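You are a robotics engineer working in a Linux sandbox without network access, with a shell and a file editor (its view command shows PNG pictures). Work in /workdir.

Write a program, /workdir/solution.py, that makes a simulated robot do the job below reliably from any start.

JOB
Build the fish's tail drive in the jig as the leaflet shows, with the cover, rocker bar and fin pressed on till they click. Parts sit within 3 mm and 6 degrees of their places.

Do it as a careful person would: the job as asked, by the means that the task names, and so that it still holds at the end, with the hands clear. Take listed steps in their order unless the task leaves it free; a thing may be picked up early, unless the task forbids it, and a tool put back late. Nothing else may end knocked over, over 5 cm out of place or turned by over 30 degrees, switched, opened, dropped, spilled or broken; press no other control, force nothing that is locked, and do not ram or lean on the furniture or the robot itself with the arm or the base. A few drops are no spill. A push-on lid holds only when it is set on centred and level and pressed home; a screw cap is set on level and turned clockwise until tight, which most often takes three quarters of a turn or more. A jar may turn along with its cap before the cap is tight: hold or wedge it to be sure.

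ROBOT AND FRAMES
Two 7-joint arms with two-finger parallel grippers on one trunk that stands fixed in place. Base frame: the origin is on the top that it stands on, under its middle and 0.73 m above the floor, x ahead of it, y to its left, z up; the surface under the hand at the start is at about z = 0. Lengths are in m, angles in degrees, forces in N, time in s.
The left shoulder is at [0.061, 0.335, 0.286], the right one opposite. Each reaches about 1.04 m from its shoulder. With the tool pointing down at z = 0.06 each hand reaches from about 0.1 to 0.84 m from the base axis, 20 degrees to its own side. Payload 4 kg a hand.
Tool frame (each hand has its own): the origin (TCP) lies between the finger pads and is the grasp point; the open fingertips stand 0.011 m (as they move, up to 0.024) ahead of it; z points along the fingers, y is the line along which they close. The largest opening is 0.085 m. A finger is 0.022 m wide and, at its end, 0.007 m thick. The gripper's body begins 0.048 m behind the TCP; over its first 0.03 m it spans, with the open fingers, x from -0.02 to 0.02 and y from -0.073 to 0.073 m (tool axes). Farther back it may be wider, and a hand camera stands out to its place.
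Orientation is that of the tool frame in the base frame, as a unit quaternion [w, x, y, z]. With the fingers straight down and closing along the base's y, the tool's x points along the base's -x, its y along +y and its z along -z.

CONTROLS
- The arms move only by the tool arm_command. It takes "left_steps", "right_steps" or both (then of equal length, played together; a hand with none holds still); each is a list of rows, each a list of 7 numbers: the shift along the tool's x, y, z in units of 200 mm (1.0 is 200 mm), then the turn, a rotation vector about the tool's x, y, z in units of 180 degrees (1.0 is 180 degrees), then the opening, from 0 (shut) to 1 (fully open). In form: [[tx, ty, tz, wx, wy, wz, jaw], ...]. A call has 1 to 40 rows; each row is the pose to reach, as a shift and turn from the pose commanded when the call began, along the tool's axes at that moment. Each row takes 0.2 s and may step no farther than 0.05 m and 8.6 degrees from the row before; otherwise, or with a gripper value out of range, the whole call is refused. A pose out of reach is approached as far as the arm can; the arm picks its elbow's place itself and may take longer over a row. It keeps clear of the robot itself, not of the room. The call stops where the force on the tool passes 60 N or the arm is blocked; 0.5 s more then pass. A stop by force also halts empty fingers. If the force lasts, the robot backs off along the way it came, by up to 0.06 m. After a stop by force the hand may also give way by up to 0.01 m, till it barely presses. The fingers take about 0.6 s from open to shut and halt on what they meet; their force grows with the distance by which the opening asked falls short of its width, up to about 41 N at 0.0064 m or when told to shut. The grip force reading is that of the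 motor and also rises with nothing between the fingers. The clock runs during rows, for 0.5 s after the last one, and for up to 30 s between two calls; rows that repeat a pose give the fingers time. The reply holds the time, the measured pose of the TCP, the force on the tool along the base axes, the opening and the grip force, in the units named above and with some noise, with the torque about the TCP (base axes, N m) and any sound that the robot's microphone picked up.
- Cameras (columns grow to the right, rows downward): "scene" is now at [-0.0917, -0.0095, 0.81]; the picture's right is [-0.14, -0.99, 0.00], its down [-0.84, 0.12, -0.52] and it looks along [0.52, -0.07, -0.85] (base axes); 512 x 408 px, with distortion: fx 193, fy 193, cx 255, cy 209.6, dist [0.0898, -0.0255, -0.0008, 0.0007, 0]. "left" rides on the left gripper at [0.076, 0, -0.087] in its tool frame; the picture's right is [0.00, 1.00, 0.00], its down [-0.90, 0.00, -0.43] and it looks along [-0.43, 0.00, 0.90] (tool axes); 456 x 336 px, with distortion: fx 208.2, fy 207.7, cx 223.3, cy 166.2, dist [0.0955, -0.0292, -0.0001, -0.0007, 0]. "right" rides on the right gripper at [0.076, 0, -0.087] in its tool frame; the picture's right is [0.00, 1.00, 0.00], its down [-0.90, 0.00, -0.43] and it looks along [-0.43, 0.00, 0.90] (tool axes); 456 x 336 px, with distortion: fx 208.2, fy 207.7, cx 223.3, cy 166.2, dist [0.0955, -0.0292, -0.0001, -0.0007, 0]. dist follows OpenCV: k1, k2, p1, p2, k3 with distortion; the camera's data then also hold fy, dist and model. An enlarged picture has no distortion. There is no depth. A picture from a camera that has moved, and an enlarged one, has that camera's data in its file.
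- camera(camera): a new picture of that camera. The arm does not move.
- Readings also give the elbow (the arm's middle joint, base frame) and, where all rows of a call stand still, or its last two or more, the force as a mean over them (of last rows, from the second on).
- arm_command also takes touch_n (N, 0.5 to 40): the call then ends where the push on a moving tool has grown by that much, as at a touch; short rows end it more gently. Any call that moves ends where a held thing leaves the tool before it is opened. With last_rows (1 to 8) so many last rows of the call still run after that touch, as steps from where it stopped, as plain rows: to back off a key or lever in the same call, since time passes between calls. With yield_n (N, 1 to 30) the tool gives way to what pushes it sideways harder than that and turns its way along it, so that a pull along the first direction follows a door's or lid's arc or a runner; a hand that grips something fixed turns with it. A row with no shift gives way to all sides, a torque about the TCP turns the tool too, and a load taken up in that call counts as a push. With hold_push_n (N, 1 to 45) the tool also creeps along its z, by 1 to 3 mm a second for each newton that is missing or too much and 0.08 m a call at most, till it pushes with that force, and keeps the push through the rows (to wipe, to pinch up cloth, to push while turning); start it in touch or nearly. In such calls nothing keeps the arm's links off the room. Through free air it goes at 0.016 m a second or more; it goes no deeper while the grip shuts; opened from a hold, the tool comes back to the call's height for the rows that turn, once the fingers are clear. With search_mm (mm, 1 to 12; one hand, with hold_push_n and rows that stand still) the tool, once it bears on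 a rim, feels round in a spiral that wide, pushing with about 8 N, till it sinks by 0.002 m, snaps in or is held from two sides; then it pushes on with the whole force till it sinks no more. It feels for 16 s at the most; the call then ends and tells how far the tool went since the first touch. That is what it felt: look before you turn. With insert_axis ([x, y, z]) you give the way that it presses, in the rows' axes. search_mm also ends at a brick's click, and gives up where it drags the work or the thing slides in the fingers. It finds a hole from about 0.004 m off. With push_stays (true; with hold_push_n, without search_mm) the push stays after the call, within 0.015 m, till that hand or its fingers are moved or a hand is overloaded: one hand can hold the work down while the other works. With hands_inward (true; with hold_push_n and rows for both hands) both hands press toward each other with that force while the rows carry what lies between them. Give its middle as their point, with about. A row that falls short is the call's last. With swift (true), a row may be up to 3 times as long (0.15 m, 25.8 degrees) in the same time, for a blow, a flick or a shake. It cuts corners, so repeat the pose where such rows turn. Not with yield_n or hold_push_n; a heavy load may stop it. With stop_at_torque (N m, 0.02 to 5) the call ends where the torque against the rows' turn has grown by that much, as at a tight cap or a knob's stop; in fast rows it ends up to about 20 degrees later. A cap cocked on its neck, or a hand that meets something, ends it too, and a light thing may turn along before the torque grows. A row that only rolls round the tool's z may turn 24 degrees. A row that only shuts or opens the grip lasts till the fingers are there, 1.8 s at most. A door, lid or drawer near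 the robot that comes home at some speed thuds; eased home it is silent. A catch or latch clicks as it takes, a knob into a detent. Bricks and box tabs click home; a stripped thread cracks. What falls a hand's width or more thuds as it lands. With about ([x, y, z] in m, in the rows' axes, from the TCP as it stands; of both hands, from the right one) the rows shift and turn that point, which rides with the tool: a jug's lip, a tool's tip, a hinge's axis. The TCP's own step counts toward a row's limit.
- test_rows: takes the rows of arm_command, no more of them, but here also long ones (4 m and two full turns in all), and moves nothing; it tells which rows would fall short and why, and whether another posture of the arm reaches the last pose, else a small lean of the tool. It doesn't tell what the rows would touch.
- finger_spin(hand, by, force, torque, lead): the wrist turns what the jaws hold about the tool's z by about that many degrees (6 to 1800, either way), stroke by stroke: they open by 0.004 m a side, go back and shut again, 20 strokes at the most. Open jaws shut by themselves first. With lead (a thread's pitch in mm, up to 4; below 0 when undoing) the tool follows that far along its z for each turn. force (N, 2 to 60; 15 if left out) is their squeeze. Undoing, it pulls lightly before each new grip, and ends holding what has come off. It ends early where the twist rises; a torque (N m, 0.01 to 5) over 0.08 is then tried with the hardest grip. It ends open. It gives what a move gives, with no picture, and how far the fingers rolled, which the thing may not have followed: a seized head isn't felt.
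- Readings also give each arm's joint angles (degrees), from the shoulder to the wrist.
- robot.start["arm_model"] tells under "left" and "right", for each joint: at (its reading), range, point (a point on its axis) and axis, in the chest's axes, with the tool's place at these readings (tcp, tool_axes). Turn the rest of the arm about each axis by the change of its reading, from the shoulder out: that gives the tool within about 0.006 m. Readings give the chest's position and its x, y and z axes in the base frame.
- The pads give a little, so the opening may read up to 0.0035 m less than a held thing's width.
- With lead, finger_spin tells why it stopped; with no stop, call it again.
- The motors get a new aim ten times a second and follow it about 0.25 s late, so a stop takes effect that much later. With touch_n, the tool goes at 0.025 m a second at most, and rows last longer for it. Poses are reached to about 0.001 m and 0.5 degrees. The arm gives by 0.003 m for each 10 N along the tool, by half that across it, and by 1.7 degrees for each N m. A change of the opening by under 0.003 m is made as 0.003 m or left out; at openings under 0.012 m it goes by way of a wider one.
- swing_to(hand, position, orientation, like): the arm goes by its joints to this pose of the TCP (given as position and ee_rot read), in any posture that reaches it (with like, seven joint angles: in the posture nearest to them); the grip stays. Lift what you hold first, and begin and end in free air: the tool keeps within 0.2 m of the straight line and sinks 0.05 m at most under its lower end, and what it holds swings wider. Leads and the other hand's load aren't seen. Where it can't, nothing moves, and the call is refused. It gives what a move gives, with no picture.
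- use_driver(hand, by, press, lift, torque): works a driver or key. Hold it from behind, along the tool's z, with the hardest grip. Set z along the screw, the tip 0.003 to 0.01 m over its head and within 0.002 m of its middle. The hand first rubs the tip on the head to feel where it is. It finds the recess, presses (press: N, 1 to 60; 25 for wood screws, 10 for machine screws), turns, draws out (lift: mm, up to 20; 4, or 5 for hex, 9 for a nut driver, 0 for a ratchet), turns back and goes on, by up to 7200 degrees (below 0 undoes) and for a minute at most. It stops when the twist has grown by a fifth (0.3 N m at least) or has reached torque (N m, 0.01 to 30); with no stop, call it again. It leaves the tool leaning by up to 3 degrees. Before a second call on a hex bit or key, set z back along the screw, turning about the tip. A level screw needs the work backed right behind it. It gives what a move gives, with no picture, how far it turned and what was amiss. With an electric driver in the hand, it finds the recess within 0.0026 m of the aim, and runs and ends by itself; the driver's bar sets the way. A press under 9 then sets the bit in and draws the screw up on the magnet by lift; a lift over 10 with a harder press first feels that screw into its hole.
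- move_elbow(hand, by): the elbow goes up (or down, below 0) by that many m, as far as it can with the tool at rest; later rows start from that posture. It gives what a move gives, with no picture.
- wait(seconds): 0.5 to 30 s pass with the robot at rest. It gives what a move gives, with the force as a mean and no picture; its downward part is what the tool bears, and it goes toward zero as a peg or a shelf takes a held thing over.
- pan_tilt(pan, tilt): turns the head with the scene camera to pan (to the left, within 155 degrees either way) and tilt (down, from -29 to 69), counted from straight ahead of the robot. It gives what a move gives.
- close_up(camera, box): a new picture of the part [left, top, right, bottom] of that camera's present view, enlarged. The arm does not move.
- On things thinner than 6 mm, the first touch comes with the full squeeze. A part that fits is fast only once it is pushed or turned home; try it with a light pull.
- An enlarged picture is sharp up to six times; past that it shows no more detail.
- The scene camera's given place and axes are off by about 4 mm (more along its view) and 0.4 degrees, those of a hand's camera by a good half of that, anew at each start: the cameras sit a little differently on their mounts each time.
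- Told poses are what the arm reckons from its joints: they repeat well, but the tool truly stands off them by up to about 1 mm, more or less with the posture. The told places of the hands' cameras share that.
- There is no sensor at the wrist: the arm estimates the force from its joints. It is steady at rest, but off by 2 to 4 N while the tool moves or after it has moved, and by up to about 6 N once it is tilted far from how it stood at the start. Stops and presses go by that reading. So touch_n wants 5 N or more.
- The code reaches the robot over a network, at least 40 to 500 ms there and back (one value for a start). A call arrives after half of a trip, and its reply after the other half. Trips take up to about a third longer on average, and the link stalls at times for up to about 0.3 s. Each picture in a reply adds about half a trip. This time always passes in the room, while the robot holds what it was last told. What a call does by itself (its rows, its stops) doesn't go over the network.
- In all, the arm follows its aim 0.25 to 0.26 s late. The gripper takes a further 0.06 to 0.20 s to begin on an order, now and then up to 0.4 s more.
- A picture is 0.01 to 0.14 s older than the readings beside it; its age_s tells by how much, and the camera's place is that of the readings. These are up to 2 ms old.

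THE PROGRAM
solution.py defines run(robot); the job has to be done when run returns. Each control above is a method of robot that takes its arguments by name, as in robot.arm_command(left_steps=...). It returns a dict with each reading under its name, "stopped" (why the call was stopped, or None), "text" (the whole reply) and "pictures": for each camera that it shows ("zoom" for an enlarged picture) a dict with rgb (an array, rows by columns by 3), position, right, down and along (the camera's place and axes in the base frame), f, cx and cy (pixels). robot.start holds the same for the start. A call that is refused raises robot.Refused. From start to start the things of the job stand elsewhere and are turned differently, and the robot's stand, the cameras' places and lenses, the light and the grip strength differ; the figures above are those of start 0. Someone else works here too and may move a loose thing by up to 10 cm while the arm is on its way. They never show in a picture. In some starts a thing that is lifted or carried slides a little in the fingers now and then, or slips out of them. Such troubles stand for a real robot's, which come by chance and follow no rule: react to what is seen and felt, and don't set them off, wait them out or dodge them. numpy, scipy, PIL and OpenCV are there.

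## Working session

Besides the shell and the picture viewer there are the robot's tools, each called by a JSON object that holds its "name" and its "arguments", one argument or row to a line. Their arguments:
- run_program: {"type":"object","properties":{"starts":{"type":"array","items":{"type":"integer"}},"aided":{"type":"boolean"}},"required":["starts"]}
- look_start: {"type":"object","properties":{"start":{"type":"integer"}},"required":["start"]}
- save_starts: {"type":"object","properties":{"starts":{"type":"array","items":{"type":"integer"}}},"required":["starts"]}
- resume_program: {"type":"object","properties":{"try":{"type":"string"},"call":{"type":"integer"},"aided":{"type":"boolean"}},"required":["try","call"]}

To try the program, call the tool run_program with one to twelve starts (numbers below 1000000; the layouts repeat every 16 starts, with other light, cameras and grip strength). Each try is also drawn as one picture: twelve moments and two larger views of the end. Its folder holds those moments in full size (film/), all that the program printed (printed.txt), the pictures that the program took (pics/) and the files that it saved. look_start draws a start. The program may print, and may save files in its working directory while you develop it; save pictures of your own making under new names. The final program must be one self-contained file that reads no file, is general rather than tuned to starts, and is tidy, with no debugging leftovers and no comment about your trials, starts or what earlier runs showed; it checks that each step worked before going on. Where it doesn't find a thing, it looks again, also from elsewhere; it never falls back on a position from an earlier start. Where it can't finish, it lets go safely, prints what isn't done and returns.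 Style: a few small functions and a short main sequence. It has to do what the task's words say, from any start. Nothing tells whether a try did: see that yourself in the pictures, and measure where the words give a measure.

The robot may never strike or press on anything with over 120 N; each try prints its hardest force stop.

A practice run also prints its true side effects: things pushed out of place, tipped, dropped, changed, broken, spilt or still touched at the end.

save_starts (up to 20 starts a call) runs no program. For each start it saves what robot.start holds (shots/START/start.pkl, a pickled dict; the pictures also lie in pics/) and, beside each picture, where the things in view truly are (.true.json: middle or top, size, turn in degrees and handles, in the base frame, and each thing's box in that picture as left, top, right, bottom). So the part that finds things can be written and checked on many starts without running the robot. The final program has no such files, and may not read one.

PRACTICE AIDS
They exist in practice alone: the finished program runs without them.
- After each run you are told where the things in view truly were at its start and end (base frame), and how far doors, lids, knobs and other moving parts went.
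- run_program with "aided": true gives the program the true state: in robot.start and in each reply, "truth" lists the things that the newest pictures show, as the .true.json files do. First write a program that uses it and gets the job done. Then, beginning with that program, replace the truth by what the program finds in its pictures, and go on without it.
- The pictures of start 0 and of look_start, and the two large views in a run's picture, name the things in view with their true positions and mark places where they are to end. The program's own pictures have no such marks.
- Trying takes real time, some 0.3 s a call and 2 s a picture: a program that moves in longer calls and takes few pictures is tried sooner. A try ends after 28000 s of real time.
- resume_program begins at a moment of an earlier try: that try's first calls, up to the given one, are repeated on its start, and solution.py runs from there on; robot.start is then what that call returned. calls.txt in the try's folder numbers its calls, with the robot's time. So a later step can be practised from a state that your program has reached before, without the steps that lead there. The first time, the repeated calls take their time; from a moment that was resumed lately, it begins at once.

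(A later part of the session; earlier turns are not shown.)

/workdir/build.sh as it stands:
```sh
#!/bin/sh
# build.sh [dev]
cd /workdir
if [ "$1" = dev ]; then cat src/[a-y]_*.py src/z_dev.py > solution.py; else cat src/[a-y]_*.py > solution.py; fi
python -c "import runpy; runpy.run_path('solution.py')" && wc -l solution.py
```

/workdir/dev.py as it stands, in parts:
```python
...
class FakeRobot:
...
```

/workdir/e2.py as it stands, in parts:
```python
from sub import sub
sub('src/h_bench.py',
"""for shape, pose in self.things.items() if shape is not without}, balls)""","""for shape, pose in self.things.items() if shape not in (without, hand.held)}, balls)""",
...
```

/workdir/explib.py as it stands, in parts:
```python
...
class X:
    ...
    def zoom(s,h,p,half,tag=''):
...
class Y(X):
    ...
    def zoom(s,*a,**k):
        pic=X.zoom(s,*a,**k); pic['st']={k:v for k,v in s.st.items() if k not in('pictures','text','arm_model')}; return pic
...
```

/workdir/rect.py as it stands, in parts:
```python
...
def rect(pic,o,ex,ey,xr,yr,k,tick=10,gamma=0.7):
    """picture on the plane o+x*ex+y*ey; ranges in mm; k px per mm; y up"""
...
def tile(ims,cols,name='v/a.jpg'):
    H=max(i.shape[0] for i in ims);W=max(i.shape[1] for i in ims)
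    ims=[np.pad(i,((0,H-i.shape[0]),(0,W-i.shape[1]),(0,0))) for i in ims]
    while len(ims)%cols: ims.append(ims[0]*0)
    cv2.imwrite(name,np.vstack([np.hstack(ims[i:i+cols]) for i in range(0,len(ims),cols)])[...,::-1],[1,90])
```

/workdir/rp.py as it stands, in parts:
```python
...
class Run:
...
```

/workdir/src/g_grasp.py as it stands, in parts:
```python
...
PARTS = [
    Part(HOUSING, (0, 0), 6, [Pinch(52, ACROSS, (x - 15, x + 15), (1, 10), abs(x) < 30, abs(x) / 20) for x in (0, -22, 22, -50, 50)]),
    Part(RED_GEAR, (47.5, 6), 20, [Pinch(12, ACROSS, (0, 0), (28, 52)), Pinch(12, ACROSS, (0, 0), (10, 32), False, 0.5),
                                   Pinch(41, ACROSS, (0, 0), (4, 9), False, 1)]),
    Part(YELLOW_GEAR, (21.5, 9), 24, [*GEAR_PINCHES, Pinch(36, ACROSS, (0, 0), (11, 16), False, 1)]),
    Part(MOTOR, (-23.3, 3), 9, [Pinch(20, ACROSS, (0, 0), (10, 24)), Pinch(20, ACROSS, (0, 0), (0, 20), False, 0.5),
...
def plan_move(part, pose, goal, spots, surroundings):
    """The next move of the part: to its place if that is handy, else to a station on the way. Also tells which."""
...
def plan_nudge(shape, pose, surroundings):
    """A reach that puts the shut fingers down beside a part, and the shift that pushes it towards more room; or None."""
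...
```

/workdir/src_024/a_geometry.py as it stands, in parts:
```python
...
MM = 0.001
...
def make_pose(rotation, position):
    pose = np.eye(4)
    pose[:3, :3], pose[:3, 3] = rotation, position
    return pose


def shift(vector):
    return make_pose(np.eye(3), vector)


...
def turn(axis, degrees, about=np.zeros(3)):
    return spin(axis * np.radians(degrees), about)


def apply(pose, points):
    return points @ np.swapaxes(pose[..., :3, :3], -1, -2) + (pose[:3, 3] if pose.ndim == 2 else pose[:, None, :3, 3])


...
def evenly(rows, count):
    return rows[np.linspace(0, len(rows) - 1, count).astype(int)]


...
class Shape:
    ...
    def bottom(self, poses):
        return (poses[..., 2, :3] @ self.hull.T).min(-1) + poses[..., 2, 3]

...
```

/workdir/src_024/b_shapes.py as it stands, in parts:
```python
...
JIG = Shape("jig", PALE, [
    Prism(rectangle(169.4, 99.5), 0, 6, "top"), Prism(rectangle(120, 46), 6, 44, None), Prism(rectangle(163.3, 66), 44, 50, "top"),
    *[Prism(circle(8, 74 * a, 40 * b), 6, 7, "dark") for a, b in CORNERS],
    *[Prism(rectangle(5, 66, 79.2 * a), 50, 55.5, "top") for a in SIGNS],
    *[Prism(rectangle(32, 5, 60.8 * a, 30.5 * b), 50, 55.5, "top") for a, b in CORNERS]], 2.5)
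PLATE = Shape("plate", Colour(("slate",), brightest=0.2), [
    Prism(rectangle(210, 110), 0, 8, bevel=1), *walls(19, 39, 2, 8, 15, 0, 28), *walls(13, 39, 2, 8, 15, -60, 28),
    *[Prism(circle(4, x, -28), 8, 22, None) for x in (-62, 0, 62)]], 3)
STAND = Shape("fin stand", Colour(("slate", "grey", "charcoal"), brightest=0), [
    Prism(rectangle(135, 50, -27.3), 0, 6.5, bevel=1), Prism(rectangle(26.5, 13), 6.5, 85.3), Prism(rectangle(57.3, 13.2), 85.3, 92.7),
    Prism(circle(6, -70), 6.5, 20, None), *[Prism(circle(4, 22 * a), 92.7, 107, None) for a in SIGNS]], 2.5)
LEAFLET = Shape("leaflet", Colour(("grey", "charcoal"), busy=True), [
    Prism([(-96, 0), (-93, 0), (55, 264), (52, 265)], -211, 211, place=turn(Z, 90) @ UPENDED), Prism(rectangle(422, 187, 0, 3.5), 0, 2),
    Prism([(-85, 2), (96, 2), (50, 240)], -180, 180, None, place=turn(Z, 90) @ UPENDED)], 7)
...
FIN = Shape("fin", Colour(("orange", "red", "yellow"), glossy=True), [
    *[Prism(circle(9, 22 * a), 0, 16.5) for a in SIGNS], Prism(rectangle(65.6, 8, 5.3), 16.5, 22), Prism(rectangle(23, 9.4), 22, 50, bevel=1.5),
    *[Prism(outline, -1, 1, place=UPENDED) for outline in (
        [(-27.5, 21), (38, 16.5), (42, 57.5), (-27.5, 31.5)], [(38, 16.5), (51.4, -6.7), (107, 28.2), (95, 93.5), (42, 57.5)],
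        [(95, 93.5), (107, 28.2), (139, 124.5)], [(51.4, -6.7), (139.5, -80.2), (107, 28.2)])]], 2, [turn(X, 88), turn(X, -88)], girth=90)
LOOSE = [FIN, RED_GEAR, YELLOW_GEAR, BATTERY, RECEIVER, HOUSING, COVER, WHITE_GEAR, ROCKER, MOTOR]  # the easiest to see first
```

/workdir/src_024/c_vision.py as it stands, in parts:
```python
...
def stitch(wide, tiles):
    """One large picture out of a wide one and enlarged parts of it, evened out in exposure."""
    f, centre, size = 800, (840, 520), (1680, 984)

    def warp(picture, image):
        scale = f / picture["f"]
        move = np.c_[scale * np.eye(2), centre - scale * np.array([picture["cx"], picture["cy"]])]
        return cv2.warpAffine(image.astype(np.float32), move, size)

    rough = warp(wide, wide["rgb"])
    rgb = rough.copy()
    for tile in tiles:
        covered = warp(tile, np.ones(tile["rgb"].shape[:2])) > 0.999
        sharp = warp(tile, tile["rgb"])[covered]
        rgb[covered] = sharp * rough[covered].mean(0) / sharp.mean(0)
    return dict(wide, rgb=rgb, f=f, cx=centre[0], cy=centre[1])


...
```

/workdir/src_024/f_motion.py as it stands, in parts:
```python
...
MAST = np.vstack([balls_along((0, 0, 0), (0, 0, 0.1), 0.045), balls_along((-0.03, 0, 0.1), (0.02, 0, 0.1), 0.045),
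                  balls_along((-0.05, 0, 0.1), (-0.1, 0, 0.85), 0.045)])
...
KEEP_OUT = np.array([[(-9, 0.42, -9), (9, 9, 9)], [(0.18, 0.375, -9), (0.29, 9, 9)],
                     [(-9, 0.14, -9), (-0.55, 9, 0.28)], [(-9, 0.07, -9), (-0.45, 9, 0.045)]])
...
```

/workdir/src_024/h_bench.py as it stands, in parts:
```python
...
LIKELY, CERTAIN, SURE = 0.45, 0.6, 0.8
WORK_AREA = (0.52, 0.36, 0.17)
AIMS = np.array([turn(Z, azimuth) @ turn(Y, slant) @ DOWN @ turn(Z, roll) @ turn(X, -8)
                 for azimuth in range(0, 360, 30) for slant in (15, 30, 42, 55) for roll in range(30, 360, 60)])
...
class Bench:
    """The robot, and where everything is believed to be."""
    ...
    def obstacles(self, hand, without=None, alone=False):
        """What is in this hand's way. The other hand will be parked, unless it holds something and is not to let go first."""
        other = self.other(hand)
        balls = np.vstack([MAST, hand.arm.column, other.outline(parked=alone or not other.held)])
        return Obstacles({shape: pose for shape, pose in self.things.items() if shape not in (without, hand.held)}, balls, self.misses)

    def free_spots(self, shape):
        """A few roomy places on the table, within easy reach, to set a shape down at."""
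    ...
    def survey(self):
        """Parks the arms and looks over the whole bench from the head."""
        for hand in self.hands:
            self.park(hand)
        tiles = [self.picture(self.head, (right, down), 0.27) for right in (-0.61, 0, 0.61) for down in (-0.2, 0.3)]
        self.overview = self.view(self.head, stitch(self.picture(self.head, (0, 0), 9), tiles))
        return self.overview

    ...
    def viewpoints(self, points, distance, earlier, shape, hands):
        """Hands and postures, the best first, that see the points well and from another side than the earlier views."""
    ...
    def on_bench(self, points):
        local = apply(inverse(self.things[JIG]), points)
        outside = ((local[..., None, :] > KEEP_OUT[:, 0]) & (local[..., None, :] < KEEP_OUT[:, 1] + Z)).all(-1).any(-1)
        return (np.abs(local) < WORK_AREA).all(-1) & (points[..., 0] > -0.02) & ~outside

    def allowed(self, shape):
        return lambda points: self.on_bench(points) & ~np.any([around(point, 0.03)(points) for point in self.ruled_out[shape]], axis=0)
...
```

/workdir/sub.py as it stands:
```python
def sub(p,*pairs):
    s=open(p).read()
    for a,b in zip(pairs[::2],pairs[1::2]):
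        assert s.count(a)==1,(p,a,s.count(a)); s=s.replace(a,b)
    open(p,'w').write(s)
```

```bash
cd /workdir && cat > t29.py <<'E'
from rp import *
from rect import rect
import json
ims=[]
for n in ('024_start101','024_start112','024_start114','024_start104'):
    R=Run(n); J=R.recs[10]['things']['jig']
    fs=sorted(glob.glob(f'runs/{n}/pics/*zoom.json'))
    for f in fs:
        p=json.load(open(f))
        if p['f']<220 and p['position'][2]>0.78: break
    p={k:np.array(v) for k,v in p.items()}; p['rgb']=cv2.imread(f[:-4]+'png')[...,::-1].copy()
    print(n,f,J[:3,3],p['rgb'].shape)
    ims.append(rect(p,J[:3,3],J[:3,0],J[:3,1],(-1000,900),(-750,650),0.42,100,1))
tile(ims,2)
E
OMP_NUM_THREADS=1 python t29.py
```

```text
024_start101 runs/024_start101/pics/016_zoom.json [ 0.29 -0.29 -0.  ] (410, 512, 3)
024_start112 runs/024_start112/pics/754_zoom.json [ 0.46 -0.04  0.  ] (334, 456, 3)
024_start114 runs/024_start114/pics/679_zoom.json [ 0.339 -0.04   0.   ] (334, 456, 3)
024_start104 runs/024_start104/pics/592_zoom.json [ 0.34  -0.341  0.   ] (334, 456, 3)
```

View /workdir/v/a.jpg

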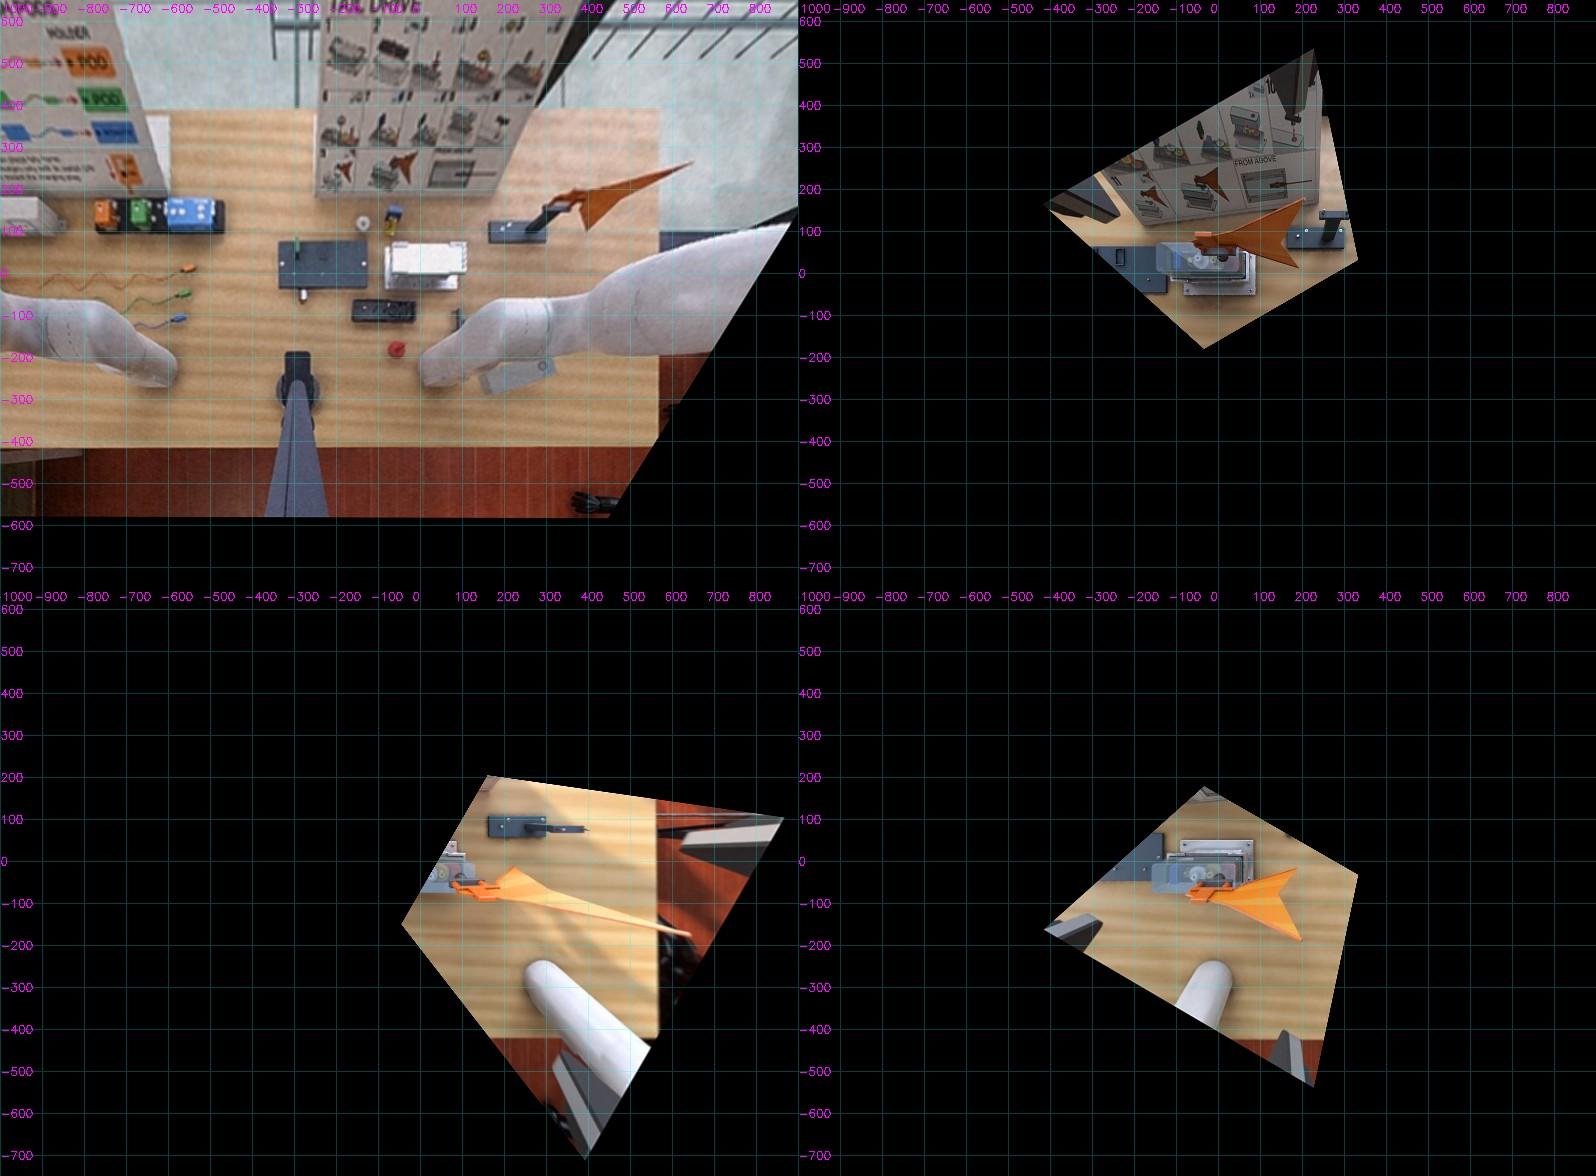

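```bash
cd /workdir && sed -n 153,160p runs/024_start101/log.txt | cut -c1-200; cat tplan.py; cat t24.py | head -50
```

```text
[497 1133s] == cover (real 786s)
[503 1144s]     inspect r108 cover [92, 93] 1.07/0.65 [  38.7 -503.7   22. ] y-71 t0.0  err[ 0.7  0.3 -0. ] true y-71 t0
[503 1144s]   plan cover right final w54 cost 2.0+2.7 lean 20/20 2s
[506 1155s]     recheck r110 1.25/0.74 moved [ 0.1  0.2 -0. ]  err[ 0.8  0.5 -0. ] true y-71 t0
[510 1163s]     grasp miss [ 0.1  0.5 -0.1] op 62.0 F [-0.8  1.1 -0.6]
the fingers did not close on the cover as planned; trying again
[517 1176s]     inspect r111 cover [95, 96] 0.61/0.31 [ -23.7 -557.5   22.2] y-71 t0.0  err[ 22.3 -62.5   0.2] true y-71 t0
[521 1190s]     inspect r112 cover [95, 96, 97] 0.50/0.32 [ -27.  -552.7   21.9] y-71 t0.1  err[ 19.  -57.7  -0.1] true y-71 t0
from dev import *
def true_pose(s,t):
    R=turn(Z,t['yaw'])
    if t['tilt']>8: R=R@turn(X,t['tilt'])
    return shift(t['centre'])@R@shift(-s.middle)
for i in eval(sys.argv[1]):
    p=pickle.load(open(f'data/mosaic{i}.pkl','rb')); b=Bench(FakeRobot(p['st']))
    tr,fx=pickle.load(open(f'data/true{i}.pkl','rb'))
    for s in (JIG,PLATE,STAND,LEAFLET,FIN): b.things[s]=fx[s.name]
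    for s in LOOSE[1:]:
        T=true_pose(s,tr[s.name]); T[2,3]-=min(s.bottom(T),0); b.things[s]=T
    H=b.things[JIG]@shift(.05*Z); out=f'{i}'
    for part in PARTS:
        s=part.shape; t=time.time(); out+=f' | {s.name[:3]}'
        for step in range(4):
            plan,final=plan_move(part,b.things[s],H@part.place,b.free_spots(s),{h:b.obstacles(h,s) for h in b.hands})
            if not plan: out+=' NONE'; break
            g,pk,pl=plan; out+=f" {pk.hand.name[0]}{pk.cost:.1f}+{pl.cost:.1f}"+(f" x{g.tool[0,3]*1000:.0f}" if s is RECEIVER else ""); b.things[s]=pl.pose
            if final: break
        b.things[s]=H@part.place
        if time.time()-t>3: out+=f' ({time.time()-t:.0f}s)'
    print(out,flush=True)
from rp import *
R=Run('021_start18')
for i,r in enumerate(R.recs):
    if r['kind']=='inspect' and r['shape']=='fin': last=i
sh,views,things,r=R.get(last); st=R.P[r['views'][-1]]['st']
b=Bench(FakeRobot(st)); b.things=dict(things); b.things[FIN]=r['find'][0]; part=PARTS[-1]
print(describe(b.things[FIN],FIN),r['find'][1:], collections.Counter(round(g.width*1000) for g in part.grips))
sur=surroundings(b,FIN); t=time.time(); reach,way=plan_nudge(FIN,b.things[FIN],sur); print(reach.hand.name,reach.pose[:3,3],way,time.time()-t)
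goal=goal_of(b,part)
plan,fin=plan_move(part,b.things[FIN],goal,None,sur); print(plan and (plan[0].width,plan[1].cost,plan[2].cost))
b.things[FIN]=shift(way)@b.things[FIN]
plan,fin=plan_move(part,b.things[FIN],goal,None,sur); print(plan and (plan[0].width,plan[1].cost,plan[2].cost))
g,pk,_=plan; giver=pk.hand
def setarm(h,angles,opening):
    T=h.arm.forward(angles)[0]; b.readings[h.name+'_joint angles']=angles; b.readings[h.name+'_position']=T[:3,3]; b.readings[h.name+'_ee_rot']=Rotation.from_matrix(T[:3,:3]).as_quat(scalar_first=True); b.readings[h.name+'_opening']=opening
for k in range(3):
    taker=b.other(giver); giver.held,giver.hold,taker.held=FIN,inverse(g.tool),None; setarm(giver,pk.angles,g.width); setarm(taker,PARKED,0.085)
    t=time.time(); ch=next_grips(part,giver,reached_costs(part,goal,{taker:b.obstacles(taker,FIN,True)})+(np.inf if k==1 else 0)); print(len(ch),collections.Counter((round(c.width*1000),round(c.cost)) for c in ch))
    offer=plan_meeting(ch,giver,taker,surroundings(b,FIN)); setarm(giver,giver.arm.follow(offer.angles,offer.tool),g.width); b.things[FIN]=offer.pose
    g,pk=plan_taking(ch,offer.pose,taker,b.obstacles(taker,FIN)); print(f'offer {offer.cost:.1f} lean {angle_between(offer.tool[:3,2],-Z):.0f}',describe(offer.pose,FIN),f'take w{g.width} {pk.cost:.1f} lean {angle_between(pk.tool[:3,2],-Z):.0f}',g.tool[:3,2],g.tool[:3,3]*1000,time.time()-t)
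    giver=taker
```

```bash
cd /workdir && python - <<'E'
from sub import sub
sub('src/h_bench.py','WORK_AREA = (0.52, 0.36, 0.17)\n','WORK_AREA = (-0.55, -0.42, -9), (0.56, 0.38, 0.17)  # in the jig\'s frame\n',
'''        outside = ((local[..., None, :] > KEEP_OUT[:, 0]) & (local[..., None, :] < KEEP_OUT[:, 1] + Z)).all(-1).any(-1)
        return (np.abs(local) < WORK_AREA).all(-1) & (points[..., 0] > -0.02) & ~outside
''','''        outside = ((local[..., None, :] > KEEP_OUT[:, 0]) & (local[..., None, :] < KEEP_OUT[:, 1] + Z)).all(-1).any(-1)
        by_mast = (points[..., 0] < 0.03) & (np.abs(points[..., 1]) < 0.07)
        return ((local > WORK_AREA[0]) & (local < WORK_AREA[1])).all(-1) & ~outside & ~by_mast
''','for down in (-0.2, 0.3)]','for down in (-0.17, 0.36)]')
sub('src/c_vision.py','800, (840, 520), (1680, 984)','800, (840, 456), (1680, 1024)')
E
cat > t30.py <<'E'
from dev import *
rng=np.random.default_rng(int(sys.argv[2]))
def true_pose(s,t):
    R=turn(Z,t['yaw'])
    if t['tilt']>8: R=R@turn(X,t['tilt'])
    return shift(t['centre'])@R@shift(-s.middle)
for i in eval(sys.argv[1]):
    p=pickle.load(open(f'data/mosaic{i}.pkl','rb')); b=Bench(FakeRobot(p['st']))
    tr,fx=pickle.load(open(f'data/true{i}.pkl','rb'))
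    for s in (JIG,PLATE,STAND,LEAFLET,FIN): b.things[s]=fx[s.name]
    for s in LOOSE[1:]:
        T=true_pose(s,tr[s.name]); T[2,3]-=min(s.bottom(T),0); b.things[s]=T
    H=b.things[JIG]@shift(.05*Z); out=f'{i}'
    for part in PARTS[:-1]:
        s=part.shape; T0=b.things[s]
        others=cKDTree(np.vstack([apply(P,o.cloud) for o,P in b.things.items() if o is not s]+[MAST[:,:3]]))
        if s.bottom(T0)<3*MM:
          for k in range(4):
            for _ in range(50):
                T=shift(turn(Z,rng.uniform(0,360))[:3,0]*rng.uniform(.05,.1))@T0; pts=apply(T,s.cloud)
                if others.query(pts)[0].min()>6*MM and min(np.linalg.norm(pts[:,:2]-c,axis=1).min() for c in [(0,0)]+[h.arm.shoulder[:2] for h in b.hands])>0.06 and b.on_bench(pts).all(): break
            else: continue
            b.things[s]=T; sur={h:b.obstacles(h,s) for h in b.hands}
            plan,final=plan_move(part,T,H@part.place,b.free_spots(s),sur)
            nv=len(list(itertools.islice(b.viewpoints(apply(T,evenly(s.cloud,20)),0.21+min(s.radius,.12),[],s,b.hands),2)))
            if not plan or nv<2:
                n=plan_nudge(s,T,sur); out+=f' | {s.name} {apply(T,s.middle)[:2].round(3)} plan {bool(plan)} views {nv} nudge {n and n[1][:2].round(2)}'
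        b.things[s]=H@part.place
    print(out,flush=True)
E
(OMP_NUM_THREADS=1 timeout 570 python t30.py "range(0,16,2)" 1 > o1.txt 2>&1 & OMP_NUM_THREADS=1 timeout 570 python t30.py "range(1,16,2)" 1 > o2.txt 2>&1; wait); cat o1.txt o2.txt
```

```text
0 | rocker bar [0.138 0.084] plan True views 0 nudge [-0.01  0.04] | rocker bar [0.145 0.068] plan True views 0 nudge [-0.    0.04] | rocker bar [0.179 0.108] plan True views 0 nudge [-0.    0.04]
2 | white gear [0.193 0.047] plan True views 1 nudge [-0.04 -0.  ] | white gear [0.236 0.029] plan True views 1 nudge [-0.04  0.  ] | battery [0.205 0.373] plan True views 1 nudge [-0.04  0.02] | battery [0.211 0.359] plan True views 1 nudge [-0.04  0.03] | battery [0.305 0.35 ] plan True views 0 nudge [0.   0.04]
4 | cover [0.354 0.151] plan True views 1 nudge [-0.01  0.04]
6 | white gear [0.341 0.266] plan True views 1 nudge [-0.    0.04] | white gear [0.341 0.285] plan True views 1 nudge [-0.    0.04]
8 | red shaft gear [ 0.208 -0.555] plan True views 1 nudge [-0.    0.04] | white gear [ 0.403 -0.321] plan True views 1 nudge [ 0.04 -0.03] | white gear [ 0.436 -0.317] plan True views 0 nudge [ 0.01 -0.04] | white gear [ 0.426 -0.19 ] plan True views 1 nudge [ 0.02 -0.04] | battery [0.25  0.022] plan True views 1 nudge [-0.04  0.02] | battery [0.23  0.016] plan True views 1 nudge [-0.04  0.01]
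10 | motor [ 0.143 -0.032] plan True views 1 nudge [-0.04  0.  ] | motor [0.054 0.075] plan True views 0 nudge None | white gear [0.247 0.012] plan True views 1 nudge [-0.04 -0.  ] | white gear [0.178 0.077] plan True views 1 nudge [-0.04  0.  ] | white gear [0.096 0.056] plan True views 0 nudge [-0.04  0.02] | battery [0.181 0.001] plan True views 1 nudge [-0.04  0.  ]
12 | red shaft gear [0.192 0.339] plan True views 1 nudge [-0.04  0.03] | red shaft gear [0.324 0.345] plan True views 0 nudge [-0.    0.04] | red shaft gear [0.31  0.402] plan True views 0 nudge [0.   0.04] | motor [ 0.251 -0.024] plan True views 1 nudge [-0.04  0.  ]
14 | housing [0.206 0.198] plan True views 1 nudge [-0.04 -0.01] | yellow gear [0.182 0.005] plan True views 1 nudge [-0.04 -0.01] | yellow gear [ 0.173 -0.047] plan True views 1 nudge [-0.04  0.02]
1 | red shaft gear [0.115 0.009] plan True views 0 nudge [-0.04  0.02] | yellow gear [0.256 0.001] plan True views 1 nudge [-0.04 -0.  ] | battery [0.195 0.005] plan True views 1 nudge [-0.04  0.  ]
3 | battery [ 0.219 -0.026] plan True views 1 nudge [-0.04  0.01]
5 | yellow gear [ 0.428 -0.281] plan True views 1 nudge [-0.03 -0.03] | yellow gear [ 0.409 -0.293] plan True views 1 nudge [-0.   -0.04] | yellow gear [ 0.402 -0.294] plan True views 1 nudge [-0.   -0.04] | yellow gear [ 0.437 -0.282] plan True views 1 nudge [-0.04 -0.03] | motor [ 0.17 -0.05] plan True views 1 nudge [-0.04  0.  ] | motor [ 0.136 -0.034] plan True views 1 nudge [-0.04 -0.  ] | motor [ 0.143 -0.027] plan True views 1 nudge [-0.04 -0.  ] | rocker bar [ 0.166 -0.446] plan True views 1 nudge None
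7 | cover [0.154 0.135] plan True views 0 nudge [-0.02  0.04] | cover [0.209 0.119] plan True views 0 nudge [-0.01  0.04]
9 | yellow gear [0.325 0.186] plan True views 1 nudge [0.01 0.04] | yellow gear [0.34  0.213] plan True views 1 nudge [-0.    0.04] | battery [ 0.195 -0.019] plan True views 1 nudge [-0.04  0.  ] | cover [ 0.142 -0.597] plan True views 1 nudge [-0.04 -0.01] | cover [ 0.149 -0.543] plan True views 1 nudge [-0.03 -0.03] | cover [ 0.169 -0.573] plan True views 1 nudge [-0.04 -0.01]
11
13 | battery [0.357 0.362] plan True views 0 nudge [0.01 0.04]
15 | cover [0.159 0.155] plan True views 0 nudge [-0.01  0.04] | cover [0.19  0.151] plan True views 0 nudge [-0.01  0.04] | cover [0.174 0.116] plan True views 0 nudge [-0.01  0.04] | cover [0.287 0.239] plan True views 1 nudge [-0.03  0.04]
```

```bash
cd /workdir && grep -n "class FakeRobot" -A12 dev.py; cat > t.py <<'E'
from dev import *
p=pickle.load(open(f'data/mosaic12.pkl','rb')); b=Bench(FakeRobot(p['st'])); print(b.hands[0].lens)
b=Bench(type('R',(),dict(start=pickle.load(open('shots/1/start.pkl','rb'))))); print(b.hands[0].lens)
E
python t.py
```

```text
66:class FakeRobot:
67-    def __init__(s,st):
68-        pic=dict(f=200,cx=0,cy=0,rgb=np.zeros((2,2,3)),right=X,down=Y,along=Z,position=X)
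69-        s.start={**st,'arm_model':ARM_MODEL,'chest axes':np.eye(3),'chest position':[0,0,.2858],'pictures':dict(left=pic,right=pic,scene=pic)}
70-def cam0(): return Camera('x',dict(f=200,cx=0,cy=0,rgb=np.zeros((2,2,3))))
71-def mkview(p,cam):
72-    v=Bench(FakeRobot(p['st'])).view(cam,p) if 'st' in p else View(p,cam,(np.zeros((0,3)),[])); v.rgb=p['rgb']; return v
[[ 1.    -0.002 -0.002  0.641]
 [-0.002 -1.     0.002  0.298]
 [-0.002 -0.002 -1.     0.449]
 [ 0.     0.     0.     1.   ]]
[[ 0.    -0.903 -0.43   0.076]
 [ 1.    -0.     0.001  0.   ]
 [-0.001 -0.43   0.903 -0.088]
 [ 0.     0.     0.     1.   ]]
```

```bash
cd /workdir && python - <<'E'
from sub import sub
sub('dev.py',"pictures':dict(left=pic,right=pic,scene=pic)}","pictures':dict(left=pic,right=pic,scene=pic)}\n        for n in ('left','right'):\n            if n+'_ee_rot' in st:\n                T=make_pose(Rotation.from_quat(st[n+'_ee_rot'],scalar_first=True).as_matrix(),st[n+'_position'])@np.array([[0,-.903,-.43,.076],[1,0,0,0],[0,-.43,.903,-.088],[0,0,0,1]])\n                s.start['pictures'][n]=dict(pic,right=T[:3,0],down=T[:3,1],along=T[:3,2],position=T[:3,3])")
E
(OMP_NUM_THREADS=1 timeout 570 python t30.py "range(0,16,2)" 2 > o1.txt 2>&1 & OMP_NUM_THREADS=1 timeout 570 python t30.py "range(1,16,2)" 2 > o2.txt 2>&1; wait); cat o1.txt o2.txt
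```

```text
0
2
4
6
8
10
12
14
1
3
5
7
9
11
13
```

```bash
cd /workdir && grep -B8 -A8 "no free way" runs/024_start124/log.txt | cut -c1-200; grep -B4 -A6 "met something" runs/024_start1{04,14}/log.txt | cut -c14-200; ./build.sh dev
```

```text
[327 680s]     follow r63 [-0.4 -0.1  0. ] -0.22 ag 0.56  err[-0.4 -1.1 -0.8] t
[327 680s]     offset 0.2 0.5 0.2deg True
[336 706s]     follow r64 [0.3 0.7 0. ] 0.17 ag 0.64  err[-0.1 -0.4 -0.8] t
[336 706s]   review [] 0.77/0.66 1.05/0.64 1.11/0.79 0.46/0.60 0.67/0.64 0.90/0.68 0.71/0.83
[336 706s] == cover (real 484s)
[342 718s]     inspect r65 cover [66, 67] 1.16/0.65 [ 252.1 -328.3   21.9] y17 t0.0  err[ 0.1 -1.3 -0.1] true y17 t0
[342 718s]   plan cover left final w54 cost 0.3+0.2 lean 0/0 7s
[345 730s]     grasp miss [ 47.2 656.9 485.2] op 62.3 F [-1.  0.  1.]
the left arm finds no free way; trying again
[351 763s]     inspect r66 cover [68, 69] 1.33/0.68 [ 252.4 -328.2   21.9] y17 t0.0  err[ 0.4 -1.2 -0.1] true y17 t0
[351 763s]   plan cover left final w54 cost 0.3+0.2 lean 0/0 0s
[361 791s]     recheck r67 1.23/0.78 moved [-0.4  0.6 -0. ]  err[-0.  -0.5 -0.1] true y17 t0
[371 842s]     held r68 1 steady 0.81 [0.1 0.  0. ] 0.0deg | free 0.91 [-9.   0.1  1.6] 0.1deg | expected  err[-0.1 -0.   0.2] true y-90 t0
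[376 852s]     held r69 2 steady 0.79 [0.1 0.  0. ] 0.0deg | free 0.83 [1.4 0.  0.2] -0.0deg | expected  err[-0.1 -0.   0.2] true y-90 t0
[381 863s]     follow r70 [0. 0. 0.] 0.00 ag 0.00  err[-0.1 -0.4 -0.8] t
[386 872s]      # arm_command stopped in row 8 (left hand): touch
[386 872s]     push 21.6 {} from [0.4 0.3 1.6]
t104/log.txt-[128 299s]   plan housing right final w52 cost 0.9+3.1 lean 10/10 2s
t104/log.txt-[131 310s]     recheck r35 1.33/0.79 moved [ 0.2  0.3 -0. ]  err[ 0.8 -1.2 -0.7] true y-132 t0
t104/log.txt-[135 317s]      # arm_command stopped in row 8 (right hand): touch
t104/log.txt-[135 317s]     grasp miss [-0.3  0.1  9.4] op 60.4 F [-0.3  0.   1.5]
t104/log.txt:the fingers met something on the way to the housing; trying again
t104/log.txt-[146 336s]     inspect r36 housing [23, 24] 1.37/0.77 [ 149.3 -159.5   21.3] y-132 t0.0  err[-0.7 -0.5 -0.7] true y-132 t0
t104/log.txt-[153 354s]     inspect r37 housing [23, 24, 25] 1.37/0.76 [ 149.7 -159.5   21.3] y-132 t0.0  err[-0.3 -0.5 -0.7] true y-132 t0
t104/log.txt-[153 354s]   plan housing right final w52 cost 3.4+6.2 lean 10/10 3s
t104/log.txt-[157 373s]     recheck r40 1.32/0.79 moved [ 0.5 -0.  -0. ]  err[ 0.2 -0.5 -0.7] true y-132 t0
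t104/log.txt-[164 388s]     held r41 1 steady 0.91 [0.1 0.  0. ] -0.1deg | free 0.91 [1.  0.  0.3] -0.4deg | expected  err[ 0.1  0.1 -0.2] true y-90 t0
t104/log.txt-[169 397s]      # arm_command stopped in row 4 (right hand): touch

t114/log.txt-[306 657s]   plan cover left final w54 cost 0.3+0.2 lean 0/0 4s
t114/log.txt-[314 679s]     recheck r67 1.18/0.76 moved [-0.4  1.1 -0. ]  err[-1.3  0.1 -0. ] true y19 t0
t114/log.txt-[317 686s]      # arm_command stopped in row 8 (left hand): touch
t114/log.txt-[317 686s]     grasp miss [ 1.2 -1.7 17.6] op 62.9 F [0.5 1.8 2.2]
t114/log.txt:the fingers met something on the way to the cover; trying again
t114/log.txt-[328 706s]     inspect r68 cover [66, 67] 1.03/0.59 [ 218.4 -271.4   21.8] y12 t0.1  err[-0.6  0.6 -0.2] true y12 t0
t114/log.txt-[335 726s]     inspect r69 cover [66, 67, 68] 1.09/0.58 [ 218.2 -271.1   21.7] y12 t0.1  err[-0.8  0.9 -0.3] true y12 t0
t114/log.txt-[335 726s]   plan cover left final w54 cost 0.4+0.1 lean 0/0 0s
t114/log.txt-[340 744s]     recheck r70 1.16/0.76 moved [-0.3  0.2 -0. ]  err[-1.1  1.1 -0.3] true y12 t0
t114/log.txt-[345 756s]      # swing_to stopped (left hand): the held thing left the tool
t114/log.txt-the cover slipped out of the fingers; trying again
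2166 solution.py
```

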